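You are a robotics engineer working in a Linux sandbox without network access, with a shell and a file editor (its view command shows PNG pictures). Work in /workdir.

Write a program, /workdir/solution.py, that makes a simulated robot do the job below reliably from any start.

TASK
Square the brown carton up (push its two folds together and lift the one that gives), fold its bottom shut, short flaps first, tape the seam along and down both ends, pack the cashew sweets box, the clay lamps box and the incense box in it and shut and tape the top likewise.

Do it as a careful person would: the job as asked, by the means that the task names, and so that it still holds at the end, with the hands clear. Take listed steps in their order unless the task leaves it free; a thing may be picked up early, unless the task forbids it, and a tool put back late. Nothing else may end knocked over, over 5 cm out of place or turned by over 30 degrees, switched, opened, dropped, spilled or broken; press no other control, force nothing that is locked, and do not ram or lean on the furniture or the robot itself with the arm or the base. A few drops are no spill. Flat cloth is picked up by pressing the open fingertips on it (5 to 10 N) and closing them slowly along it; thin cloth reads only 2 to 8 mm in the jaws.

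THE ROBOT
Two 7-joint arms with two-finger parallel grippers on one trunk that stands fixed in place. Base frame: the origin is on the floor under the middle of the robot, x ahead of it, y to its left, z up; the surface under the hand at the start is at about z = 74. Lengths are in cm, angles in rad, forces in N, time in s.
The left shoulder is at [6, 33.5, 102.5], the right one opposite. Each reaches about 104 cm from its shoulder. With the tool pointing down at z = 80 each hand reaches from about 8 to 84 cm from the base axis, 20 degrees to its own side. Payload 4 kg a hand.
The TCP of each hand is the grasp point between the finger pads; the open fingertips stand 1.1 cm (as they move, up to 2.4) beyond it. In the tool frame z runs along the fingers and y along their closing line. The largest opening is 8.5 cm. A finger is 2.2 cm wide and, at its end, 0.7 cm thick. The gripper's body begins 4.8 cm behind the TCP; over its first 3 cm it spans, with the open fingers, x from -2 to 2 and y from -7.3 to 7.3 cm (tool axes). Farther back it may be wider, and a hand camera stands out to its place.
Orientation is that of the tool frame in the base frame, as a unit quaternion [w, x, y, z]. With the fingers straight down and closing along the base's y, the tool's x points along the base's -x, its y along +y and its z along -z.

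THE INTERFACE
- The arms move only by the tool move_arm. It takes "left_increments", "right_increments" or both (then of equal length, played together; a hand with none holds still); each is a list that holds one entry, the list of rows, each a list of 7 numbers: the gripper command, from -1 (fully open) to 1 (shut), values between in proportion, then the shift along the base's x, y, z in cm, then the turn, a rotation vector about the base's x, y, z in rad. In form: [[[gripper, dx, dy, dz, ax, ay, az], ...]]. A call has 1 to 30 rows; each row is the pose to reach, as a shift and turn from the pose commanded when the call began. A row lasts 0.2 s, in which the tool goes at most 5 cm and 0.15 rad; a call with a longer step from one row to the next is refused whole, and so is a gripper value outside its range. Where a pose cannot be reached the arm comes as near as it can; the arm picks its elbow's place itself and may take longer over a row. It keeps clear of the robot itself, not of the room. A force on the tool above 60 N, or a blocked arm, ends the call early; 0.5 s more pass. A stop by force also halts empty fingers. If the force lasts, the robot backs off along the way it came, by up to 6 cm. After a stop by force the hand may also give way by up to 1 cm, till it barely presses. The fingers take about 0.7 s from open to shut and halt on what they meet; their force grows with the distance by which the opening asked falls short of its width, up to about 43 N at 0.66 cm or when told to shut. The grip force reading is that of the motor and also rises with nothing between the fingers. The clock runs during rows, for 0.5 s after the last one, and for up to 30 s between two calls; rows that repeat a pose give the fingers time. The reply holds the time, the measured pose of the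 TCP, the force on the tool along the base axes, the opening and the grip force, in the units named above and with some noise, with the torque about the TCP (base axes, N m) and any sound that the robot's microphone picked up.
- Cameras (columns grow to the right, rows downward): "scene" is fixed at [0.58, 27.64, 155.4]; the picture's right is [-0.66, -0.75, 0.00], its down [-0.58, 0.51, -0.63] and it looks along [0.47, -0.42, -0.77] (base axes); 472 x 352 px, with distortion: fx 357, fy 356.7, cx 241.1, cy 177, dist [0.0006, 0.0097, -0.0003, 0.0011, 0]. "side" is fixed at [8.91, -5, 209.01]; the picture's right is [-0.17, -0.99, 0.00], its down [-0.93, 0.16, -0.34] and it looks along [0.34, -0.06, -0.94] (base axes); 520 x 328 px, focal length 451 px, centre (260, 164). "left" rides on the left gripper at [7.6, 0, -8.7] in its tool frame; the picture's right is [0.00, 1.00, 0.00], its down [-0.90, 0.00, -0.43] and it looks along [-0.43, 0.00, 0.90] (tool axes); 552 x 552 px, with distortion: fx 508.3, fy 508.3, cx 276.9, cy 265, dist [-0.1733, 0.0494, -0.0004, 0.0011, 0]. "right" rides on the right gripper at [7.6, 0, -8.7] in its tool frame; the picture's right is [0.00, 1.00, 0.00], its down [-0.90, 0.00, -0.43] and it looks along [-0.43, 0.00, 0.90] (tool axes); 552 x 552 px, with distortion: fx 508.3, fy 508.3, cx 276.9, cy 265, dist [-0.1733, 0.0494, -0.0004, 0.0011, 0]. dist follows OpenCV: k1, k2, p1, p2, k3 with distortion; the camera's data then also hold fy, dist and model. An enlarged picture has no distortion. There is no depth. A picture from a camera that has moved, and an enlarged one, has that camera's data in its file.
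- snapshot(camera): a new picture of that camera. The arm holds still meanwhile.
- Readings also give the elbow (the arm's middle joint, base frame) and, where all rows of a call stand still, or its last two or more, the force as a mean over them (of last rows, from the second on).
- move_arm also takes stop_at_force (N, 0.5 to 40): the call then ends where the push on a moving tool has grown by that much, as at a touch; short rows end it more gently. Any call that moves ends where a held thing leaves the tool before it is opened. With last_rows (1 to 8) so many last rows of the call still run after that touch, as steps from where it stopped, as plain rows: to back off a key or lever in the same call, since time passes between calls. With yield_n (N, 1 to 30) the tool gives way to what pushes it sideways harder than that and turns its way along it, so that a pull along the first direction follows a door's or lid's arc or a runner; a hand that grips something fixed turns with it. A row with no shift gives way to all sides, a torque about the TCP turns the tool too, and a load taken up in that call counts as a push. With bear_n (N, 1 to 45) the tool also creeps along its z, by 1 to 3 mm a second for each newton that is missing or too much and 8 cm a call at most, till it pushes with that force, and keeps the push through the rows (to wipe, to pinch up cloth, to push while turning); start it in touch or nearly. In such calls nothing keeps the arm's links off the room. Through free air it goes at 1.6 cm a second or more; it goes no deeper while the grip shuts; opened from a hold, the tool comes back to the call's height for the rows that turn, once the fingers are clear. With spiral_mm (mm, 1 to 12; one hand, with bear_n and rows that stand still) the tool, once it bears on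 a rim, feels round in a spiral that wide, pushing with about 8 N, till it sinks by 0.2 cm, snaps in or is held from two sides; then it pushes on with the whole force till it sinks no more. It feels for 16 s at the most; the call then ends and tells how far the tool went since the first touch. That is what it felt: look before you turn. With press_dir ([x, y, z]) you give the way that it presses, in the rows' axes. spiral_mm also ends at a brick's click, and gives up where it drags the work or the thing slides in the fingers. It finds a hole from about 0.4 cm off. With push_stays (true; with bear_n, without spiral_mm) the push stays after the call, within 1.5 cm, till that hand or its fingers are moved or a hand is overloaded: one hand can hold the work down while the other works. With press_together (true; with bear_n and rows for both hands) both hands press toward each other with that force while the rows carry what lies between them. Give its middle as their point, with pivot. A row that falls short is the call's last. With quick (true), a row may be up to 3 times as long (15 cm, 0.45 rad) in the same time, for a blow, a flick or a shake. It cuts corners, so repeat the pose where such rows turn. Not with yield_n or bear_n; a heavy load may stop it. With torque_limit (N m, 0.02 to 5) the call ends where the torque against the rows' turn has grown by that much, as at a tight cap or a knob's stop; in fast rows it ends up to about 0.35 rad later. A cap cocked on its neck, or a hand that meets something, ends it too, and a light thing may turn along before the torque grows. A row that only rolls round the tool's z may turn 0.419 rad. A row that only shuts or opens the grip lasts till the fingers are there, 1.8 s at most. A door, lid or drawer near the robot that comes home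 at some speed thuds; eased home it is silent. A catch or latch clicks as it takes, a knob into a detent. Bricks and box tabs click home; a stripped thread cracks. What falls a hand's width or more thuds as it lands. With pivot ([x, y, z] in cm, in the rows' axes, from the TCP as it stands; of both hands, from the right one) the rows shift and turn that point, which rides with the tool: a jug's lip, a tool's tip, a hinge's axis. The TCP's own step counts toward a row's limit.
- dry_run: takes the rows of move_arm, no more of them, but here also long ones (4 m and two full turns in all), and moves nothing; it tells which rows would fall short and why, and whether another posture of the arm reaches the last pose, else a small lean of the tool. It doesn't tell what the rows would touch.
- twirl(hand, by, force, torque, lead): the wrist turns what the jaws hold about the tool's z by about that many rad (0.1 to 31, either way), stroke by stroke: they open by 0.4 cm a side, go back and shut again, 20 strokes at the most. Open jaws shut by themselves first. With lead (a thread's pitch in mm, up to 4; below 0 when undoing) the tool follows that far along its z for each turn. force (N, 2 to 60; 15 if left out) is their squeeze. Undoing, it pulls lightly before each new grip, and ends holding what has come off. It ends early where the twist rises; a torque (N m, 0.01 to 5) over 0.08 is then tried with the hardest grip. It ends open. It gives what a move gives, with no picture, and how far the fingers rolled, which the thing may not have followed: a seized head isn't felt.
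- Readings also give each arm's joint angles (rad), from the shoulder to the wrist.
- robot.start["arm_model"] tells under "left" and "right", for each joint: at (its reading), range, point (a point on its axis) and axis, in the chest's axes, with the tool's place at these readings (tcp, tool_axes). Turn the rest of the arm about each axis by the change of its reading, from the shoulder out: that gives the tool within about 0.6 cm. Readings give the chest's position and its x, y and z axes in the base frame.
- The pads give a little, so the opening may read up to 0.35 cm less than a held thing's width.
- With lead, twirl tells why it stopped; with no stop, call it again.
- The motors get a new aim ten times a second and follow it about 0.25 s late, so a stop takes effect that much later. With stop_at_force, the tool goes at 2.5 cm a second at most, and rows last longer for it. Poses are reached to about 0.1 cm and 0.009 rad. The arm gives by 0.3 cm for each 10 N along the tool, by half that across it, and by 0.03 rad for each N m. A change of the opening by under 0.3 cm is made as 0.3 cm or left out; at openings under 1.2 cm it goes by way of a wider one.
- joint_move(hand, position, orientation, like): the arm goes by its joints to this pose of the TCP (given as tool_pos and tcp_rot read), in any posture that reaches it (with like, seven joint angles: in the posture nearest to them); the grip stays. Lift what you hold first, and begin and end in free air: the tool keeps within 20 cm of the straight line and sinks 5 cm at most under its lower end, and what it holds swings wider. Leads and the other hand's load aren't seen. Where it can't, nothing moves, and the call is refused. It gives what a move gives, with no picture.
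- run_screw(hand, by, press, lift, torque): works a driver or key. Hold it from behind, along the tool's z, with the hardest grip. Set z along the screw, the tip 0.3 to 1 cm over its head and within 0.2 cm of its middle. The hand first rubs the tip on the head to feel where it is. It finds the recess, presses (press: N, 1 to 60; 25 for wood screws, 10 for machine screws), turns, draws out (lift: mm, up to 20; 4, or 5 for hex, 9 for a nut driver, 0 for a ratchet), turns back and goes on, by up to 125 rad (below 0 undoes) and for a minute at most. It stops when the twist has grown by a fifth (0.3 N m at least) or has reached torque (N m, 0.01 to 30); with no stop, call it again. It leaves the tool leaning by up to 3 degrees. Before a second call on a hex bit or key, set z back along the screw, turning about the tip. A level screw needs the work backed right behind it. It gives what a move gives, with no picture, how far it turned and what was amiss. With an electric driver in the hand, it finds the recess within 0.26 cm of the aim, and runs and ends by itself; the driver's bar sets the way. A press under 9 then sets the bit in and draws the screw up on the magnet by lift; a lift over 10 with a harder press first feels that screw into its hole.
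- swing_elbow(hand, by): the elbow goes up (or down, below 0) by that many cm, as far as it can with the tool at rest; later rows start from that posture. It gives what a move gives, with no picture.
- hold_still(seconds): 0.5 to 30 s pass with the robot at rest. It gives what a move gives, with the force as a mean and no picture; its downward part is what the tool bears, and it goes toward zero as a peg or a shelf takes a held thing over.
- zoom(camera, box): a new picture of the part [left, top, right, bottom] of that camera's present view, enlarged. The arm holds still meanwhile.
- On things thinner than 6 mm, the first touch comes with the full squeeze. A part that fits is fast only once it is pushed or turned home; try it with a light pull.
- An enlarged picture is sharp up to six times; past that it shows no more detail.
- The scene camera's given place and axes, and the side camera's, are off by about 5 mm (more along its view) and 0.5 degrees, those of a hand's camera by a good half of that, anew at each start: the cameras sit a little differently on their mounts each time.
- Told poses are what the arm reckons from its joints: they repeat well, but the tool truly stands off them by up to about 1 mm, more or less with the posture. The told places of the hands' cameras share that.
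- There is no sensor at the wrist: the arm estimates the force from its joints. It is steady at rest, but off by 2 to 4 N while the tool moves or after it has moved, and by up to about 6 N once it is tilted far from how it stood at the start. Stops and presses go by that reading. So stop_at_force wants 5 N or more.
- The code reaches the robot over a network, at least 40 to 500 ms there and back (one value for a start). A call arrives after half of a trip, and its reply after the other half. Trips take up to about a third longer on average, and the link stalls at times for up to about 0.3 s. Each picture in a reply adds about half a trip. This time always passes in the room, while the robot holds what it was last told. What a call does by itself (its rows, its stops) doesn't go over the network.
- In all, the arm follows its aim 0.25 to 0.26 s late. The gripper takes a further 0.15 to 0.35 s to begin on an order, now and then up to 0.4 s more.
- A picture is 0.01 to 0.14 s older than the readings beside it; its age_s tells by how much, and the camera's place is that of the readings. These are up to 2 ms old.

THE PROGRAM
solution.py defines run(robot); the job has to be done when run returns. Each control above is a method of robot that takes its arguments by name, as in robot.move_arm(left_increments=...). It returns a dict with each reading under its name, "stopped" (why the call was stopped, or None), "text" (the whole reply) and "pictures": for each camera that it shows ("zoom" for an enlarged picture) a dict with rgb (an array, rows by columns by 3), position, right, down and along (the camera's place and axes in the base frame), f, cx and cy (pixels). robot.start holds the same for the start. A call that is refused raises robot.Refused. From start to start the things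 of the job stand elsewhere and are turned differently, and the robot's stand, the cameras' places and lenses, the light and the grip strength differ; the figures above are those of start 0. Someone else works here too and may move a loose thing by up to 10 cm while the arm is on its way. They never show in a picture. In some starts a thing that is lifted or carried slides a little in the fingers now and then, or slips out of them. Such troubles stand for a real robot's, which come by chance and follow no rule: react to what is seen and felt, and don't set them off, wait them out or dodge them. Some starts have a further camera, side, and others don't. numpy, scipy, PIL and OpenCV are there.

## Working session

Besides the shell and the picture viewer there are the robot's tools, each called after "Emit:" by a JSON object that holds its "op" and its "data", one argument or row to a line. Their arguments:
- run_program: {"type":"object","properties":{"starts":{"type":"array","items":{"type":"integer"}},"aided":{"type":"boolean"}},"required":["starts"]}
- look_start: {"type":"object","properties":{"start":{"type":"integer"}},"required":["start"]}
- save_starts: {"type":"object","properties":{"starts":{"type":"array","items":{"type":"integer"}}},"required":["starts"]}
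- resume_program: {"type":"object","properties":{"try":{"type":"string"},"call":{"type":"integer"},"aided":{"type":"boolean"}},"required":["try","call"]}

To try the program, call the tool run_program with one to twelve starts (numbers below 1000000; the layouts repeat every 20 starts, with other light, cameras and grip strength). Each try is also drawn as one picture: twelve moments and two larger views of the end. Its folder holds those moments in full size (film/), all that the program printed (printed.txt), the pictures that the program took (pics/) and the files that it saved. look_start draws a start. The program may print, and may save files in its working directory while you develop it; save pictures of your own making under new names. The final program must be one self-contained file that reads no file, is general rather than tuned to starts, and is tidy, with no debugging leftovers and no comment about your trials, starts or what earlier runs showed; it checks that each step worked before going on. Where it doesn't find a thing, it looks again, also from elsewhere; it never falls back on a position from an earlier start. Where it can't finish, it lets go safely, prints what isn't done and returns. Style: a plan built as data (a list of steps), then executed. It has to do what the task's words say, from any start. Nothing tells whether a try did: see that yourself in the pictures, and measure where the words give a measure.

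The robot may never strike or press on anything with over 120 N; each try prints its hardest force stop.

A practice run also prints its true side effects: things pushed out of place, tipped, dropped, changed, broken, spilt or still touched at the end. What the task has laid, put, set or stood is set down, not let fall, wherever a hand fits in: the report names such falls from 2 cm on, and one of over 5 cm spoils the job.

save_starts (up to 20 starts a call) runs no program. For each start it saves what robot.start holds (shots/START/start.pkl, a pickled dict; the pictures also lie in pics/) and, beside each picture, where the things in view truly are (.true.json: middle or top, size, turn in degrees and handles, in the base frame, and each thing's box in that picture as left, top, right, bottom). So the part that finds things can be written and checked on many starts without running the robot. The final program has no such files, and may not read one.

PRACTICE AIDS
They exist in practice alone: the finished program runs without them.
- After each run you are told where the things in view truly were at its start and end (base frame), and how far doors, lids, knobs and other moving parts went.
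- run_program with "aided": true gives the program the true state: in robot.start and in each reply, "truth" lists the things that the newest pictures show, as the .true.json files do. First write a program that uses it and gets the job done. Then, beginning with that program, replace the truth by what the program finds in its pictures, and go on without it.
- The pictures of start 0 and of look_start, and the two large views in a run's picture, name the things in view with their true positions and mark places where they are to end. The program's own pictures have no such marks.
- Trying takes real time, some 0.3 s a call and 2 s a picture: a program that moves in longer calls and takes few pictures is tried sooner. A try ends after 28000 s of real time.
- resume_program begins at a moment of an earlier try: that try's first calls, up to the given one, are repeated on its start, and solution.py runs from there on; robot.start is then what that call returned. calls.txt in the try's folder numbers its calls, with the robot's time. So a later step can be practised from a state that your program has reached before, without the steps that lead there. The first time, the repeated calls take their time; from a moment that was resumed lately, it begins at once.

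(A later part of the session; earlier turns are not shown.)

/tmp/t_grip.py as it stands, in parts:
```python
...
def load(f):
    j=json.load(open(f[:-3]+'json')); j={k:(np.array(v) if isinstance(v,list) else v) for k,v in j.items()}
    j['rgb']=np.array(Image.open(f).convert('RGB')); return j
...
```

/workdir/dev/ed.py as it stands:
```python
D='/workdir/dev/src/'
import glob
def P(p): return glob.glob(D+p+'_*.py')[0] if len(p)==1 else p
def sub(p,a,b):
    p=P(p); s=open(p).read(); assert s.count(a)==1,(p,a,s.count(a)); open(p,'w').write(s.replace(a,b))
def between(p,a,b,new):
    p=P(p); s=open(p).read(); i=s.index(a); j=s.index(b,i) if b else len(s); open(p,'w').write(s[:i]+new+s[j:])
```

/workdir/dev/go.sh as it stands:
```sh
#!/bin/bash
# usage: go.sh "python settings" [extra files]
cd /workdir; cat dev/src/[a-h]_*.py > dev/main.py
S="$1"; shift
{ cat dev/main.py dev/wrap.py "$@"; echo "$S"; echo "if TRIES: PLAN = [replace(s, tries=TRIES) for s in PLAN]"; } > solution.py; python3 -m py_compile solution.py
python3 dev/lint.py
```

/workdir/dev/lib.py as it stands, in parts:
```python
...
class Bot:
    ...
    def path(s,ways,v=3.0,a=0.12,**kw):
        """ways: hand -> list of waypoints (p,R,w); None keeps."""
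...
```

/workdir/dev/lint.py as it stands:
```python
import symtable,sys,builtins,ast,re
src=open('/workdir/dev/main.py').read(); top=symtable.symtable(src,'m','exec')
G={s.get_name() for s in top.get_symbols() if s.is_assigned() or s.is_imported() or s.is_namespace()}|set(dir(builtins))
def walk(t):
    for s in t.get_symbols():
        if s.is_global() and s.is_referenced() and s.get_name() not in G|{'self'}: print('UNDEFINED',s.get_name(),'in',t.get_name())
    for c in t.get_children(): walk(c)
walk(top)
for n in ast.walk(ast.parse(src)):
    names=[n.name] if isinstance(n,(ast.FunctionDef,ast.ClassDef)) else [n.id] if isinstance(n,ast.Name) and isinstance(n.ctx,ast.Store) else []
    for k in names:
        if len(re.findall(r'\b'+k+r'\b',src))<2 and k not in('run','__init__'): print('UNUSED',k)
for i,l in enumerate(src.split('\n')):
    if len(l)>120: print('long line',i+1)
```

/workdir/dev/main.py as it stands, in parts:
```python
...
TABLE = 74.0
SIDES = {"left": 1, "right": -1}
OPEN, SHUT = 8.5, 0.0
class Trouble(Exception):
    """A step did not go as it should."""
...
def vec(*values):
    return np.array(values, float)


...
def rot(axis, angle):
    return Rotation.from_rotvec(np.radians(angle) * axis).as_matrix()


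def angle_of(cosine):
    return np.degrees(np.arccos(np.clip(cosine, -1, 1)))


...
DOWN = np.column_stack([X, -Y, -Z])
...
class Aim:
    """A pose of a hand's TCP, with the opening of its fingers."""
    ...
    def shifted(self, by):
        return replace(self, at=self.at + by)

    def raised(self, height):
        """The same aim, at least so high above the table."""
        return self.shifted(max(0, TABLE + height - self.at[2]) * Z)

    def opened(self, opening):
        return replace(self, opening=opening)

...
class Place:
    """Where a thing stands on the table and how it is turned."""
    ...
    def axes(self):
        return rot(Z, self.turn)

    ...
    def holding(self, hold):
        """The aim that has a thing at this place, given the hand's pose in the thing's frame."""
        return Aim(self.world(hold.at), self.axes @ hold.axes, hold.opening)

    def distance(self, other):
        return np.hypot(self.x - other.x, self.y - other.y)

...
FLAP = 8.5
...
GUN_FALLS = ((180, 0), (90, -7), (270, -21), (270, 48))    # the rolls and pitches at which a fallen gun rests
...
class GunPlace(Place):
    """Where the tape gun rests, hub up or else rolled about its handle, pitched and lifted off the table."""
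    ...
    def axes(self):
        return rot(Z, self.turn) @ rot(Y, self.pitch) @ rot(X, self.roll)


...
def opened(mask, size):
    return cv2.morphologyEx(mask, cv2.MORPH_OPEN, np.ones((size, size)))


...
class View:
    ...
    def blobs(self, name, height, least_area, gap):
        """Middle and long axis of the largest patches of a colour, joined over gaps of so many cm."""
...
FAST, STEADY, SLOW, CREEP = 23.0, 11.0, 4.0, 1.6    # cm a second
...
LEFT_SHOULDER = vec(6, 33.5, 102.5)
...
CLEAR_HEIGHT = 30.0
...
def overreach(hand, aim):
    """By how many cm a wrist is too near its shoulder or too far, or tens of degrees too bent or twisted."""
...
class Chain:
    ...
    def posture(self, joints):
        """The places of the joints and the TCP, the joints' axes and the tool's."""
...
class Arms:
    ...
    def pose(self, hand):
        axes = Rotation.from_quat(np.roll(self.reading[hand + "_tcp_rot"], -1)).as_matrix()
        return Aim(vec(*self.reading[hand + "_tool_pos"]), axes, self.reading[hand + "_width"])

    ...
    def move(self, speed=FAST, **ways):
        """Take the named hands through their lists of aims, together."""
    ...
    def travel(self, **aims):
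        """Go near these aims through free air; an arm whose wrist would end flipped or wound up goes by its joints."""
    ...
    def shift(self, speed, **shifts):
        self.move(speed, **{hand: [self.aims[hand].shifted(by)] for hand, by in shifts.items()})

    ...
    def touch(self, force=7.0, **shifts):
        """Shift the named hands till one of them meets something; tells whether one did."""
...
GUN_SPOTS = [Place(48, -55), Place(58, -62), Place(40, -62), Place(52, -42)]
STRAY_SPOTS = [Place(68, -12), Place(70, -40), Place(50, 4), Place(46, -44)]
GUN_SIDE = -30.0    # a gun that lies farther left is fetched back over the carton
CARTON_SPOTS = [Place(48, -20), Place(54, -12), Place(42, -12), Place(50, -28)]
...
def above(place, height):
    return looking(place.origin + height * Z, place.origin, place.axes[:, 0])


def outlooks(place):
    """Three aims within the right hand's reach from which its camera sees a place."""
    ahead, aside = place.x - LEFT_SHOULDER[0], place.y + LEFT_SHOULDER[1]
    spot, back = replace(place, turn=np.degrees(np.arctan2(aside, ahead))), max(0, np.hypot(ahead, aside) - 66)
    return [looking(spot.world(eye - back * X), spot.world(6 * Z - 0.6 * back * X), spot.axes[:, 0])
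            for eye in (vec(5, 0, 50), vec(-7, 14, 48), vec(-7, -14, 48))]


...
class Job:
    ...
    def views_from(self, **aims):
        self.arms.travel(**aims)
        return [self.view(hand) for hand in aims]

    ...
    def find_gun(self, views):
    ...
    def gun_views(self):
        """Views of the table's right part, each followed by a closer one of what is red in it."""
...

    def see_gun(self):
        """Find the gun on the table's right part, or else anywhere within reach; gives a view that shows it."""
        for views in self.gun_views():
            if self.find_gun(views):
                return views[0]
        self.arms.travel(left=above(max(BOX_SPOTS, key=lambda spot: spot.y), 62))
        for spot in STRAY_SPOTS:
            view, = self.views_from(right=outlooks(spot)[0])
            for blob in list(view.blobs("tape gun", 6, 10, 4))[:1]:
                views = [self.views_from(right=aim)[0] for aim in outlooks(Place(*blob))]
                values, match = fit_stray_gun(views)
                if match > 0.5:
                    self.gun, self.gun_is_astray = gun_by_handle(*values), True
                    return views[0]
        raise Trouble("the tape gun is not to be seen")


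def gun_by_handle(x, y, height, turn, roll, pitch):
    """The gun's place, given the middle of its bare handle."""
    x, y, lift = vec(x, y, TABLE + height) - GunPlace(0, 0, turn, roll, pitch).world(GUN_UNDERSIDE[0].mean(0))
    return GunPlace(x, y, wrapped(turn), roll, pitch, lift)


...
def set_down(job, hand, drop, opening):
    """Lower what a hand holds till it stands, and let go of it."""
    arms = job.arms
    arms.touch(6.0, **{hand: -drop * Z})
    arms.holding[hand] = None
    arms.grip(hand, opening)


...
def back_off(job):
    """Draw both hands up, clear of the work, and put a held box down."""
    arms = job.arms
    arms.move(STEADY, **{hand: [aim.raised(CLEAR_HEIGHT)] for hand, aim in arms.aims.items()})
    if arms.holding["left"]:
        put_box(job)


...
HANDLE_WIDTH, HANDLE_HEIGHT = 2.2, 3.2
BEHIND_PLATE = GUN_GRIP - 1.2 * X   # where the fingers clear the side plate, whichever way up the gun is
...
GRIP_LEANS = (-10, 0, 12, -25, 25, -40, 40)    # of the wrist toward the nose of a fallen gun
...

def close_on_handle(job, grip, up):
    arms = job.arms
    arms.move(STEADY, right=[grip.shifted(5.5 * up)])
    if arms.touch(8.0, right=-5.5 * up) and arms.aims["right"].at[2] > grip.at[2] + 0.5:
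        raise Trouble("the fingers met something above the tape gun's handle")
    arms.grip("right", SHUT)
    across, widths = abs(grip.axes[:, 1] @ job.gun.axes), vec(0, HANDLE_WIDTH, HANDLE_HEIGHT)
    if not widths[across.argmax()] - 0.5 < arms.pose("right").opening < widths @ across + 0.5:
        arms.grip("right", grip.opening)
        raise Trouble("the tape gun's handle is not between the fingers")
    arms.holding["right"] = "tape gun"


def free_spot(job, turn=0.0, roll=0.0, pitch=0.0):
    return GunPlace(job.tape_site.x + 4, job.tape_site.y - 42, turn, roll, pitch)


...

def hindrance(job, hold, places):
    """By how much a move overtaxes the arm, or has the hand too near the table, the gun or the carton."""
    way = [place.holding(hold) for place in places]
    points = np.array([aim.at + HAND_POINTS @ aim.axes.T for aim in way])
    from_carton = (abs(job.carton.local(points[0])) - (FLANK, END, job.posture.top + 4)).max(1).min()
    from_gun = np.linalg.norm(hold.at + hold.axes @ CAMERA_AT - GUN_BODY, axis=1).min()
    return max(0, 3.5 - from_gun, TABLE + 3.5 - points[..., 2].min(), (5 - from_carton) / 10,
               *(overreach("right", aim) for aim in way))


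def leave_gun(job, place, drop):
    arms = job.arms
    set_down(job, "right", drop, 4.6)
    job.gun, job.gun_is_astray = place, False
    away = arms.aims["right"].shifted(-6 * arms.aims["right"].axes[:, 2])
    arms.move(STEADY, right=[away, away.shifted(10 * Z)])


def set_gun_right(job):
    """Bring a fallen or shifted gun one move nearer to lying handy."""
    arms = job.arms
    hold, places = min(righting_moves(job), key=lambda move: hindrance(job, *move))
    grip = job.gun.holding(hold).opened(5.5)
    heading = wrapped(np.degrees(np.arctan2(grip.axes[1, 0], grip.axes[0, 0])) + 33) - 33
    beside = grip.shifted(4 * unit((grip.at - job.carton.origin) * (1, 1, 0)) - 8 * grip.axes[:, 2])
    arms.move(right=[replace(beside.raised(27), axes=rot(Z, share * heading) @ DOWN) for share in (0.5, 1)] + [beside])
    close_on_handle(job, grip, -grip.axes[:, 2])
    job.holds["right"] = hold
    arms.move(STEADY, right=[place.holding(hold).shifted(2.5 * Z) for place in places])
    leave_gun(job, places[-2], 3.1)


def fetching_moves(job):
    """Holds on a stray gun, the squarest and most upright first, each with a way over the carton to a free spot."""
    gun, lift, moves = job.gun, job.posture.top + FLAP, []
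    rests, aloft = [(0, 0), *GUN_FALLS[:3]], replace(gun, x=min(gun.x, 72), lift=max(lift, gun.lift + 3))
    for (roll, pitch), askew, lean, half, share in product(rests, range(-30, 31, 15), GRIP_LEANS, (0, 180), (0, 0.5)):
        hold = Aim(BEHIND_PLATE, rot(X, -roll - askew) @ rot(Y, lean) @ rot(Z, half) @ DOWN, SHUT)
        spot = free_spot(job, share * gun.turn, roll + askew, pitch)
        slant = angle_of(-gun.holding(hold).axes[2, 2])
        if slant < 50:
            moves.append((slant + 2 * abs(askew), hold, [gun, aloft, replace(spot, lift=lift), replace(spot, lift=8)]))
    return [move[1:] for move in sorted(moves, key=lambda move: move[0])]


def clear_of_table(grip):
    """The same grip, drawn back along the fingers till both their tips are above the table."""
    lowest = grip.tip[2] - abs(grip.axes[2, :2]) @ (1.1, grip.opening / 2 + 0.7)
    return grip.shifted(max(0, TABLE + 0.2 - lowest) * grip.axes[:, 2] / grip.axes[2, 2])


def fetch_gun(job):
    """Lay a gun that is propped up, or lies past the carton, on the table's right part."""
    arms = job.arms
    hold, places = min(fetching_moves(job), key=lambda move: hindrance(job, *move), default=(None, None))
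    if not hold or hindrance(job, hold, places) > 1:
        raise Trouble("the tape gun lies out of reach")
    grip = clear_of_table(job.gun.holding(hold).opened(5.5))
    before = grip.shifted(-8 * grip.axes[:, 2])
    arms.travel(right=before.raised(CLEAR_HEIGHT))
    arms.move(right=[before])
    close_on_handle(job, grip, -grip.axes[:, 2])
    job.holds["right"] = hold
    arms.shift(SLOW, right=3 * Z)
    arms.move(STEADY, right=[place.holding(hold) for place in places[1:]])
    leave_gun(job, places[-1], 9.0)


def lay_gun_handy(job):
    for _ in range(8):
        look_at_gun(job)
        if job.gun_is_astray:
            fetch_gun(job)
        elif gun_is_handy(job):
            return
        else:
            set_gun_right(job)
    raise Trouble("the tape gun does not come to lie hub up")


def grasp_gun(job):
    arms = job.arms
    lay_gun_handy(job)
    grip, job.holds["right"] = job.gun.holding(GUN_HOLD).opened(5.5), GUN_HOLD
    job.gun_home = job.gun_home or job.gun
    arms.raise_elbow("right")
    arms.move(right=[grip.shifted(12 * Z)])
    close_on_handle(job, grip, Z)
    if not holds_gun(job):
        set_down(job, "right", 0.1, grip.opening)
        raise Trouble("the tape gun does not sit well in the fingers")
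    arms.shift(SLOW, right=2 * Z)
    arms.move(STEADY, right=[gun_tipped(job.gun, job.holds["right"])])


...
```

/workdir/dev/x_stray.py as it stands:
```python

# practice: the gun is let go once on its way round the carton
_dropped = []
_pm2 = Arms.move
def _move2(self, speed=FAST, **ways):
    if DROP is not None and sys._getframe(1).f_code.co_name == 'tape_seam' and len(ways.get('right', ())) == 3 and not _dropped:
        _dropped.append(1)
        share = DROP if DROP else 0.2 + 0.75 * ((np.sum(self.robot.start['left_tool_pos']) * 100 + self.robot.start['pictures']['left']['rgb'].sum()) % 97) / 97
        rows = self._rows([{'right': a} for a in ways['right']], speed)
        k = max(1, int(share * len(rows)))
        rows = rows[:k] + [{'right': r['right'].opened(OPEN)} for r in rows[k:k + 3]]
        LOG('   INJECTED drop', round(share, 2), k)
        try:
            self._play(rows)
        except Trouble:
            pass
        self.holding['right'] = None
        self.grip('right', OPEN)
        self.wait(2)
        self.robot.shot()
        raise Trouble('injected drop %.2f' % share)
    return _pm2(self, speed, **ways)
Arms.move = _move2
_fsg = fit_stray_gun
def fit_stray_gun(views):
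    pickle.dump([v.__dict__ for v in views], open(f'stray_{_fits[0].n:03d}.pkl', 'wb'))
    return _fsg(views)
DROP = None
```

View /workdir/v/a.png

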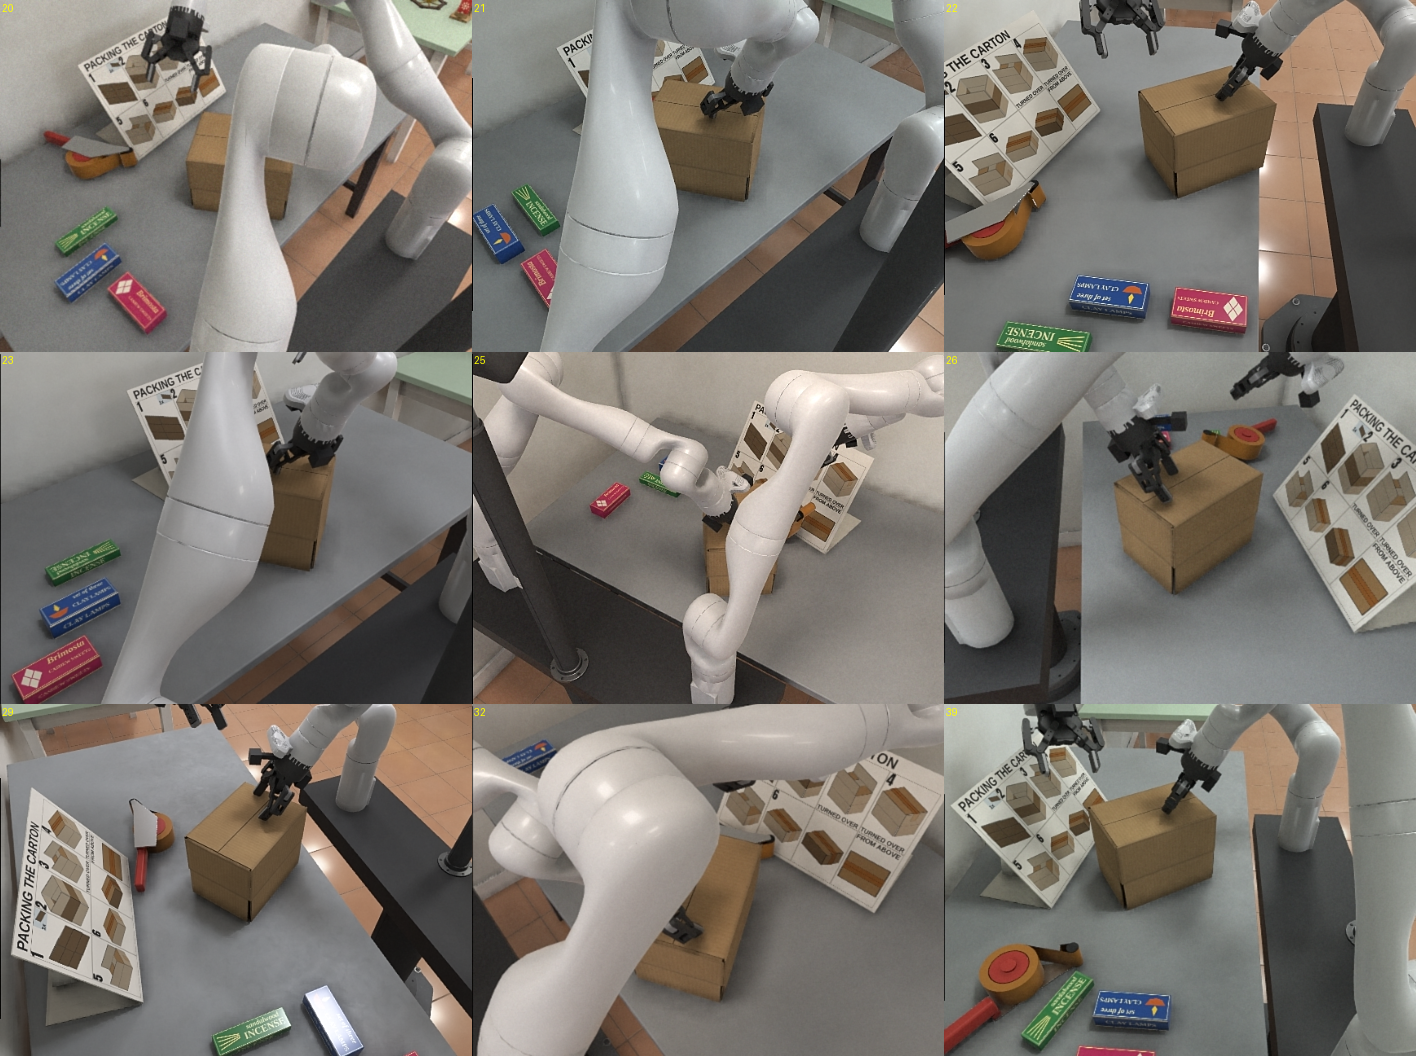

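```bash
cd /workdir; cat > /tmp/e6.py <<'EOF'
import sys; sys.path.insert(0,'/workdir/dev')
from ed import *
sub('d','''STRAY_SPOTS = [Place(68, -12), Place(70, -40), Place(50, 4), Place(46, -44)]
''','''STRAY_SPOTS = [Place(68, -16), Place(74, 16), Place(48, 10), Place(70, -44), Place(46, -44)]
''')
sub('d','''def outlooks(place):
    """Three aims within the right hand's reach from which its camera sees a place."""
    ahead, aside = place.x - LEFT_SHOULDER[0], place.y + LEFT_SHOULDER[1]
''','''def outlooks(hand, place):
    """Three aims within a hand's reach from which its camera sees a place."""
    ahead, aside = place.x - LEFT_SHOULDER[0], place.y - SIDES[hand] * LEFT_SHOULDER[1]
''')
between('d','''    def see_gun(self):''','''def gun_by_handle''','''    def make_room_for(self, hand):
        other, spot = ("right", GUN_SPOTS[0]) if hand == "left" else ("left", Place(50, 32))
        self.arms.travel(**{other: above(spot, 56)})

    def views_round(self, place):
        hand = "left" if place.y > 0 else "right"
        self.make_room_for(hand)
        for aim in outlooks(hand, place):
            yield from self.views_from(**{hand: aim})

    def see_gun(self):
        """Find the gun on the table's right part, or else anywhere within reach; gives a view that shows it."""
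        self.make_room_for("right")
        for views in self.gun_views():
            if self.find_gun(views):
                return views[0]
        for spot in STRAY_SPOTS:
            reds = [Place(*blob) for blob in next(self.views_round(spot)).blobs("tape gun", 6, 10, 2)]
            for red in [red for red in reds if all(red.distance(box.place) > 6 for box in self.boxes.values())][:1]:
                views = list(self.views_round(red))
                values, match = fit_stray_gun(views)
                if match > 0.5:
                    self.gun, self.gun_is_astray = gun_by_handle(*values), True
                    return views[0]
        raise Trouble("the tape gun is not to be seen")


''')
between('g','def close_on_handle','def free_spot','''def close_on_handle(job, hand, grip, up):
    arms = job.arms
    arms.move(STEADY, **{hand: [grip.shifted(5.5 * up)]})
    if arms.touch(8.0, **{hand: -5.5 * up}) and arms.aims[hand].at[2] > grip.at[2] + 0.5:
        raise Trouble("the fingers met something above the tape gun's handle")
    arms.grip(hand, SHUT)
    across, widths = abs(grip.axes[:, 1] @ job.gun.axes), vec(0, HANDLE_WIDTH, HANDLE_HEIGHT)
    if not widths[across.argmax()] - 0.5 < arms.pose(hand).opening < widths @ across + 0.5:
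        arms.grip(hand, grip.opening)
        raise Trouble("the tape gun's handle is not between the fingers")
    arms.holding[hand] = "tape gun"


''')
sub('g','def hindrance(job, hold, places):','def hindrance(job, hand, hold, places):')
sub('g','''*(overreach("right", aim) for aim in way))''','''*(overreach(hand, aim) for aim in way))''')
between('g','def leave_gun','def set_gun_right','''def leave_gun(job, hand, place, drop):
    arms = job.arms
    set_down(job, hand, drop, 4.6)
    job.gun, job.gun_is_astray = place, place.y > GUN_SIDE
    away = arms.aims[hand].shifted(-6 * arms.aims[hand].axes[:, 2])
    arms.move(STEADY, **{hand: [away, away.shifted(10 * Z)]})


''')
sub('g','''key=lambda move: hindrance(job, *move))
    grip = job.gun.holding(hold).opened(5.5)
    heading''','''key=lambda move: hindrance(job, "right", *move))
    grip = job.gun.holding(hold).opened(5.5)
    heading''')
sub('g','''+ [beside])
    close_on_handle(job, grip,''','''+ [beside])
    close_on_handle(job, "right", grip,''')
sub('g','leave_gun(job, places[-2], 3.1)','leave_gun(job, "right", places[-2], 3.1)')
sub('g','close_on_handle(job, grip, Z)','close_on_handle(job, "right", grip, Z)')
between('g','def fetching_moves','def clear_of_table','''def fetching_moves(job, hand):
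    """Holds on a stray gun, the easiest first, each with a way through the air to a free spot."""
    gun, site, lift, moves = job.gun, job.tape_site, job.posture.top + FLAP, []
    aloft = replace(gun, x=min(gun.x, 72), lift=max(lift, gun.lift + 3))
    spots = {"right": [free_spot(job, turn) for turn in (0, gun.turn / 2) if gun.y < site.y + 30],
             "left": [GunPlace(site.x + 1, site.y + 24, turn) for turn in (0, 180) if gun.y > site.y]}[hand]
    for spot, (roll, pitch), askew, lean, half in product(spots, [(0, 0), *GUN_FALLS[:3]], range(-30, 31, 15),
                                                          GRIP_LEANS, (0, 180)):
        hold = Aim(BEHIND_PLATE, rot(X, -roll - askew) @ rot(Y, lean) @ rot(Z, half) @ DOWN, SHUT)
        way = [gun, aloft] + [replace(spot, roll=roll + askew, pitch=pitch, lift=height) for height in (lift, 8)]
        slant = angle_of(-gun.holding(hold).axes[2, 2])
        twist = max(angle_of(place.holding(hold).axes[0, 0]) for place in way)
        if slant < 50:
            moves.append((slant + 2 * abs(askew) + twist / 5, hand, hold, way))
    return [move[1:] for move in sorted(moves, key=lambda move: move[0])]


''')
between('g','def fetch_gun','def lay_gun_handy','''def fetch_gun(job):
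    """Bring a stray gun to the table's right part, or with the left hand to where the right one reaches it."""
    arms, moves = job.arms, fetching_moves(job, "right") + fetching_moves(job, "left")
    hindrances = [hindrance(job, *move) for move in moves]
    if min(hindrances, default=np.inf) > 1:
        raise Trouble("the tape gun lies out of reach")
    hand, hold, places = moves[np.argmin(hindrances)]
    grip = clear_of_table(job.gun.holding(hold).opened(5.5))
    before = grip.shifted(-8 * grip.axes[:, 2])
    job.make_room_for(hand)
    arms.travel(**{hand: before.raised(CLEAR_HEIGHT)})
    arms.move(STEADY, **{hand: [before]})
    close_on_handle(job, hand, grip, -grip.axes[:, 2])
    try:
        arms.shift(SLOW, **{hand: 3 * Z})
        arms.move(STEADY, **{hand: [place.holding(hold) for place in places[1:]]})
    finally:
        if arms.holding[hand]:
            leave_gun(job, hand, places[-1], arms.aims[hand].at[2] - TABLE - 2)
    back_off(job)


''')
EOF
python3 /tmp/e6.py
cat > dev/mkstate.py <<'EOF'
import sys,glob,pickle,re
# usage: mkstate.py run  -> dev/st_<run>.pkl for resuming at the first take-gun step after the injected drop
for run in sys.argv[1:]:
    log=open(f'/workdir/runs/{run}/log.txt').read()
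    head,tail=log.split('INJECTED')
    step=int(re.findall(r'== (\d+) take the tape gun',head)[-1])
    n0=int(re.findall(rf'done {step} at call (\d+)',head)[-1])
    n=int(re.findall(r'^(\d+) ',tail[:tail.index(f'== {step}')],re.M)[-1])
    _,(job,arms),_=pickle.load(open(f'/workdir/runs/{run}/state_{n0:03d}.pkl','rb'))
    pickle.dump((step,(job,{}),n),open(f'/workdir/dev/st_{run}.pkl','wb')); print(run,n)
EOF
python3 dev/mkstate.py $(cd runs; ls -d 096_*)
cat > dev/sl.sh <<'EOF'
#!/bin/bash
# short log of a run
cat /workdir/runs/$1*/log.txt | awk -v f=${2:-INJECTED} 'NR==1&&f=="all"{p=1} $0~f{p=1} p' | sed 's/| .*C([^ ]*//; s/ ?.q([^ ]*//g' | grep -E "gun and roll|find_gun True|!|fetch|close_on.*w[0-3]|MOVED|==" | grep -v -E "TOUCH|heard" | cut -c1-150
EOF
chmod +x dev/sl.sh; dev/go.sh "LAST=8; RESUME='/workdir/dev/st_096_start39.pkl'; TRIES=2" dev/x_stray.py
```

```text
096_start20 145
096_start21 144
096_start22 148
096_start23 144
096_start25 143
096_start26 163
096_start29 146
096_start32 133
096_start39 144
```

```bash
cd /workdir; cat >> dev/x_stray.py <<'EOF'
_run = run
def run(robot):
    global RESUME
    if RESUME == 'auto':
        def when(f):
            n = pickle.load(open(f, 'rb'))[2]
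            return next(float(l.split()[1]) for l in open('/workdir/runs/' + f.split('st_')[1][:-4] + '/calls.txt') if l.split()[0] == str(n))
        RESUME = min(glob.glob('/workdir/dev/st_*.pkl'), key=lambda f: abs(when(f) - robot.start['clock']))
        print(RESUME)
    _run(robot)
EOF
dev/go.sh "LAST=8; RESUME='auto'; TRIES=2" dev/x_stray.py; for s in 20:145 21:144 22:148 23:144 25:143 26:163 29:146 32:133 39:144; do grep "^${s#*:} " runs/096_start${s%:*}/calls.txt; done
```

```text
145 252.5 s snapshot
144 260.1 s snapshot
148 336.4 s snapshot
144 288.2 s snapshot
143 270.6 s snapshot
163 286.0 s snapshot
146 279.2 s snapshot
133 249.4 s snapshot
144 263.5 s snapshot
```

Emit:
{"op": "resume_program", "data": {
  "try": "096_start39",
  "call": 144,
  "aided": true
}}

```text
start 39: the program ran to its end; ended at 431 s after 95 calls; force stops 0; side effects: gift tape gun is still touched; picture: runs/097_start39/film.png
truly, at the start (base frame, cm): brown carton middle [39.3, -16.3, 74.2], turned -118.0 degrees; cashew sweets box middle [25.4, 13.4, 75.7], turned -33.0 degrees; brown carton inside top [35.3, -14.2, 82.8], turned -118.0 degrees; clay lamps box middle [37.4, 17.6, 75.9], turned -96.0 degrees; incense box middle [50.4, 8.5, 75.2], turned -42.0 degrees; brown carton back top flap middle [39.4, -35.7, 75.2], turned to 0.0 degrees (shut 90.0, open 0.0); carton leaflet middle [70.9, -24.7, 87.3], turned -95.0 degrees; brown carton front top flap middle [47.5, -20.8, 74.2], turned to 0.0 degrees (shut 90.0, open 0.0); brown carton left top flap middle [48.8, -17.5, 74.9], turned to 0.0 degrees (shut 90.0, open 0.0); brown carton back wall middle [31.1, -31.2, 75.2], turned to 178.0 degrees (shut 90.0, open 0.0); red tape gun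 middle [38.9, -55.6, 76.9], turned 10.0 degrees; brown carton left wall middle [40.9, -13.2, 74.9], turned to 2.0 degrees (shut 90.0, open 0.0); brown carton back bottom flap middle [22.9, -26.7, 75.2], turned to 0.0 degrees (shut 90.0, open 0.0); brown carton front bottom flap middle [31.0, -11.8, 74.2], turned to 0.0 degrees (shut 90.0, open 0.0); brown carton left bottom flap middle [33.0, -8.9, 74.9], turned to 0.0 degrees (shut 90.0, open 0.0)
truly, at the end (base frame, cm): brown carton middle [39.0, -10.2, 87.6], turned -149.0 degrees; cashew sweets box middle [43.8, 32.6, 75.7], turned 0.0 degrees; brown carton inside top [43.4, -17.7, 92.1], turned -149.0 degrees; clay lamps box middle [42.4, 22.0, 75.9], turned 0.0 degrees; incense box middle [56.3, 22.2, 75.2], turned -115.0 degrees; red tape gun middle [47.5, -49.0, 94.1], turned 11.0 degrees; brown carton back wall middle [47.8, -25.2, 87.6], turned to 90.3 degrees (shut 90.0, open 0.0); brown carton front bottom flap middle [40.7, -13.2, 95.4], turned to 51.9 degrees (shut 90.0, open 0.0); brown carton back bottom flap middle [46.0, -22.3, 95.4], turned to 52.0 degrees (shut 90.0, open 0.0); brown carton left bottom flap middle [50.1, -13.7, 92.5], turned to 87.6 degrees (shut 90.0, open 0.0); brown carton right bottom flap middle [36.6, -21.8, 92.5], turned to 87.6 degrees (shut 90.0, open 0.0); brown carton right wall middle [32.9, -24.0, 87.6], turned to 89.7 degrees (shut 90.0, open 0.0); brown carton back top flap middle [47.8, -25.2, 78.3], turned to 0.1 degrees (shut 90.0, open 0.0); brown carton left wall middle [53.8, -11.5, 87.6], turned to 89.7 degrees (shut 90.0, open 0.0); brown carton right top flap middle [32.9, -23.9, 78.7], turned to -0.0 degrees (shut 90.0, open 0.0); carton leaflet middle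 [72.2, -25.5, 87.3], turned -100.0 degrees
truly, parts that move: brown carton back top flap turns from 90 (shut) to 0 (open) degrees: 0 at the start, 0 to 2.9 on the way, 0.1 at the end; brown carton front top flap turns from 90 (shut) to 0 (open) degrees: 0 at the start, -0.9 to 4.1 on the way, 0.9 at the end; brown carton left top flap turns from 90 (shut) to 0 (open) degrees: 0 at the start, -0.6 to 0 on the way, -0.6 at the end; brown carton back wall turns from 90 (shut) to 0 (open) degrees: 178 at the start, 45.6 to 178 on the way, 90.3 at the end; brown carton left wall turns from 90 (shut) to 0 (open) degrees: 2 at the start, 2 to 134.4 on the way, 89.7 at the end; brown carton back bottom flap turns from 90 (shut) to 0 (open) degrees: 0 at the start, -1.5 to 90.3 on the way, 52 at the end; brown carton front bottom flap turns from 90 (shut) to 0 (open) degrees: 0 at the start, 0 to 90.3 on the way, 51.9 at the end; brown carton left bottom flap turns from 90 (shut) to 0 (open) degrees: 0 at the start, 0 to 90 on the way, 87.6 at the end
/workdir/dev/st_096_start39.pkl
done to step 8, call 239, 431.0 s
```

Emit:
{"op": "resume_program", "data": {
  "try": "096_start21",
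  "call": 144,
  "aided": true
}}

```text
start 21: the program ran to its end; ended at 394 s after 76 calls; force stops 0; side effects: gift tape gun is still touched; picture: runs/098_start21/film.png
truly, at the start (base frame, cm): brown carton middle [40.1, -16.2, 74.2], turned -65.0 degrees; cashew sweets box middle [32.2, 14.6, 75.7], turned -78.0 degrees; brown carton inside top [36.0, -18.1, 82.8], turned -65.0 degrees; clay lamps box middle [43.4, 11.9, 75.9], turned -61.0 degrees; incense box middle [56.7, 13.3, 75.2], turned -124.0 degrees; brown carton back wall middle [47.2, -31.7, 75.2], turned to 178.0 degrees (shut 90.0, open 0.0); brown carton back top flap middle [55.7, -27.8, 75.2], turned to 0.0 degrees (shut 90.0, open 0.0); brown carton front top flap middle [48.6, -12.3, 74.2], turned to 0.0 degrees (shut 90.0, open 0.0); brown carton back bottom flap middle [38.7, -35.6, 75.2], turned to 0.0 degrees (shut 90.0, open 0.0); brown carton left wall middle [38.6, -13.0, 74.9], turned to 2.0 degrees (shut 90.0, open 0.0); brown carton left top flap middle [46.8, -9.3, 74.9], turned to 0.0 degrees (shut 90.0, open 0.0); carton leaflet middle [75.9, -23.0, 87.3], turned -78.0 degrees; brown carton front bottom flap middle [31.6, -20.1, 74.2], turned to 0.0 degrees (shut 90.0, open 0.0); brown carton left bottom flap middle [30.5, -16.8, 74.9], turned to 0.0 degrees (shut 90.0, open 0.0); red tape gun middle [43.9, -55.6, 76.9], turned 10.0 degrees
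truly, at the end (base frame, cm): brown carton middle [41.7, -9.9, 87.6], turned -145.0 degrees; cashew sweets box middle [42.7, 26.5, 75.7], turned 0.0 degrees; brown carton inside top [46.7, -17.0, 92.1], turned -145.0 degrees; clay lamps box middle [60.9, 29.5, 75.9], turned 0.0 degrees; incense box middle [62.4, 20.5, 75.2], turned -180.0 degrees; red tape gun middle [51.3, -48.9, 94.3], turned 14.0 degrees; brown carton front bottom flap middle [43.7, -12.7, 95.4], turned to 51.8 degrees (shut 90.0, open 0.0); brown carton left bottom flap middle [53.1, -12.5, 92.5], turned to 87.6 degrees (shut 90.0, open 0.0); brown carton back wall middle [51.6, -24.2, 87.6], turned to 90.3 degrees (shut 90.0, open 0.0); brown carton back bottom flap middle [49.7, -21.4, 95.4], turned to 52.0 degrees (shut 90.0, open 0.0); brown carton right bottom flap middle [40.2, -21.6, 92.5], turned to 87.6 degrees (shut 90.0, open 0.0); brown carton right wall middle [36.7, -24.0, 87.6], turned to 89.7 degrees (shut 90.0, open 0.0); brown carton left wall middle [56.6, -10.0, 87.6], turned to 89.7 degrees (shut 90.0, open 0.0); brown carton back top flap middle [51.6, -24.2, 78.3], turned to 0.1 degrees (shut 90.0, open 0.0); brown carton right top flap middle [36.7, -24.0, 78.7], turned to 0.0 degrees (shut 90.0, open 0.0); brown carton left top flap middle [56.6, -10.0, 78.7], turned to -0.0 degrees (shut 90.0, open 0.0)
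truly, parts that move: brown carton back wall turns from 90 (shut) to 0 (open) degrees: 178 at the start, 45.1 to 178 on the way, 90.3 at the end; brown carton back top flap turns from 90 (shut) to 0 (open) degrees: 0 at the start, -0.3 to 2.8 on the way, 0.1 at the end; brown carton front top flap turns from 90 (shut) to 0 (open) degrees: 0 at the start, -0.2 to 4.8 on the way, 1.5 at the end; brown carton back bottom flap turns from 90 (shut) to 0 (open) degrees: 0 at the start, -1.4 to 90.3 on the way, 52 at the end; brown carton left wall turns from 90 (shut) to 0 (open) degrees: 2 at the start, 2 to 134.9 on the way, 89.7 at the end; brown carton left top flap turns from 90 (shut) to 0 (open) degrees: 0 at the start, 0 to 0 on the way, -0 at the end; brown carton front bottom flap turns from 90 (shut) to 0 (open) degrees: 0 at the start, -0.6 to 90.3 on the way, 51.8 at the end; brown carton left bottom flap turns from 90 (shut) to 0 (open) degrees: 0 at the start, 0 to 90 on the way, 87.6 at the end
/workdir/dev/st_096_start21.pkl
done to step 8, call 220, 393.5 s
```

```bash
cd /workdir; dev/sl.sh 097 all; dev/sl.sh 098 all
```

```text
== 8 take the tape gun for the bottom
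      fit tape gun and roll (72.3,29.3,2.8,236.1,0.6,-1.6) 0.84
168 298s fetch_gun:1694 L(69.2,24.8,84.9)F(0,-0,1)w5.5 
171 304s close_on_handle:1601 L(70.0,26.0,77.1)F(-1,-1,2)w2.2 
172 305s fetch_gun:1697 L(70.0,26.1,80.0)F(-1,1,-6)w2.2 
173 312s fetch_gun:1698 L(50.3,7.7,93.8)F(0,-1,-4)w2.2 
174 313s fetch_gun:1698 L(50.3,7.7,85.2)F(-2,-0,-3)w2.2 
      fit tape gun and roll (54.6,11.3,2.9,-170.6,-2.1,-1.9) 0.79
202 358s fetch_gun:1694 R(49.5,10.2,84.9)F(1,-0,2)w5.5 
205 364s close_on_handle:1601 R(50.7,10.7,77.1)F(-2,0,3)w2.2 
206 366s fetch_gun:1697 R(50.8,10.8,80.0)F(-1,0,-3)w2.2 
207 372s fetch_gun:1698 R(47.3,-28.1,104.4)F(0,1,-3)w2.2 
208 377s fetch_gun:1698 R(45.0,-53.9,85.1)F(1,1,-2)w2.2 
   seen find_gun True (47.3,-59.7,-84.8)0,0 err(0.12,0.07,0.2)
218 400s close_on_handle:1601 R(45.0,-53.7,77.1)F(0,1,2)w2.2 
   seen find_gun True (48.0,-59.8,5.6)0,0 err(0.03,0.08,0.6)
   seen find_gun True (48.1,-59.9,5.4)0,0 err(0.06,0.01,0.4)
234 424s close_on_handle:1601 R(43.3,-62.0,77.2)F(-0,0,0)w2.2 
== 8 take the tape gun for the bottom
      fit tape gun and roll (65.9,-19.5,8.2,-144.3,268.8,1.5) 0.51
173 301s fetch_gun:1694 R(62.0,-26.8,88.3)F(-0,-4,-0)w5.5 
177 308s fetch_gun:1697 R(62.8,-21.7,85.2)F(-1,-3,-6)w4.0 
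178 315s fetch_gun:1698 R(50.7,-52.8,101.8)F(-1,-2,-5)w4.0 
179 317s fetch_gun:1698 R(50.7,-52.7,86.8)F(0,-2,-4)w4.0 
   seen find_gun True (50.4,-59.7,-105.2)0,0 err(0.03,0.00,-0.2)
189 342s close_on_handle:1601 R(50.4,-53.3,77.2)F(0,-3,-0)w2.2 
   seen find_gun True (51.0,-60.2,-50.3)0,0 err(0.04,-0.20,-0.3)
199 360s close_on_handle:1601 R(45.8,-56.5,77.2)F(0,-0,-2)w2.2 
   seen find_gun True (51.0,-59.9,5.0)0,0 err(0.07,-0.13,-0.0)
   seen find_gun True (50.9,-59.9,5.1)0,0 err(0.01,-0.11,0.1)
215 387s close_on_handle:1601 R(46.1,-62.1,77.2)F(-0,-4,0)w2.2 
```

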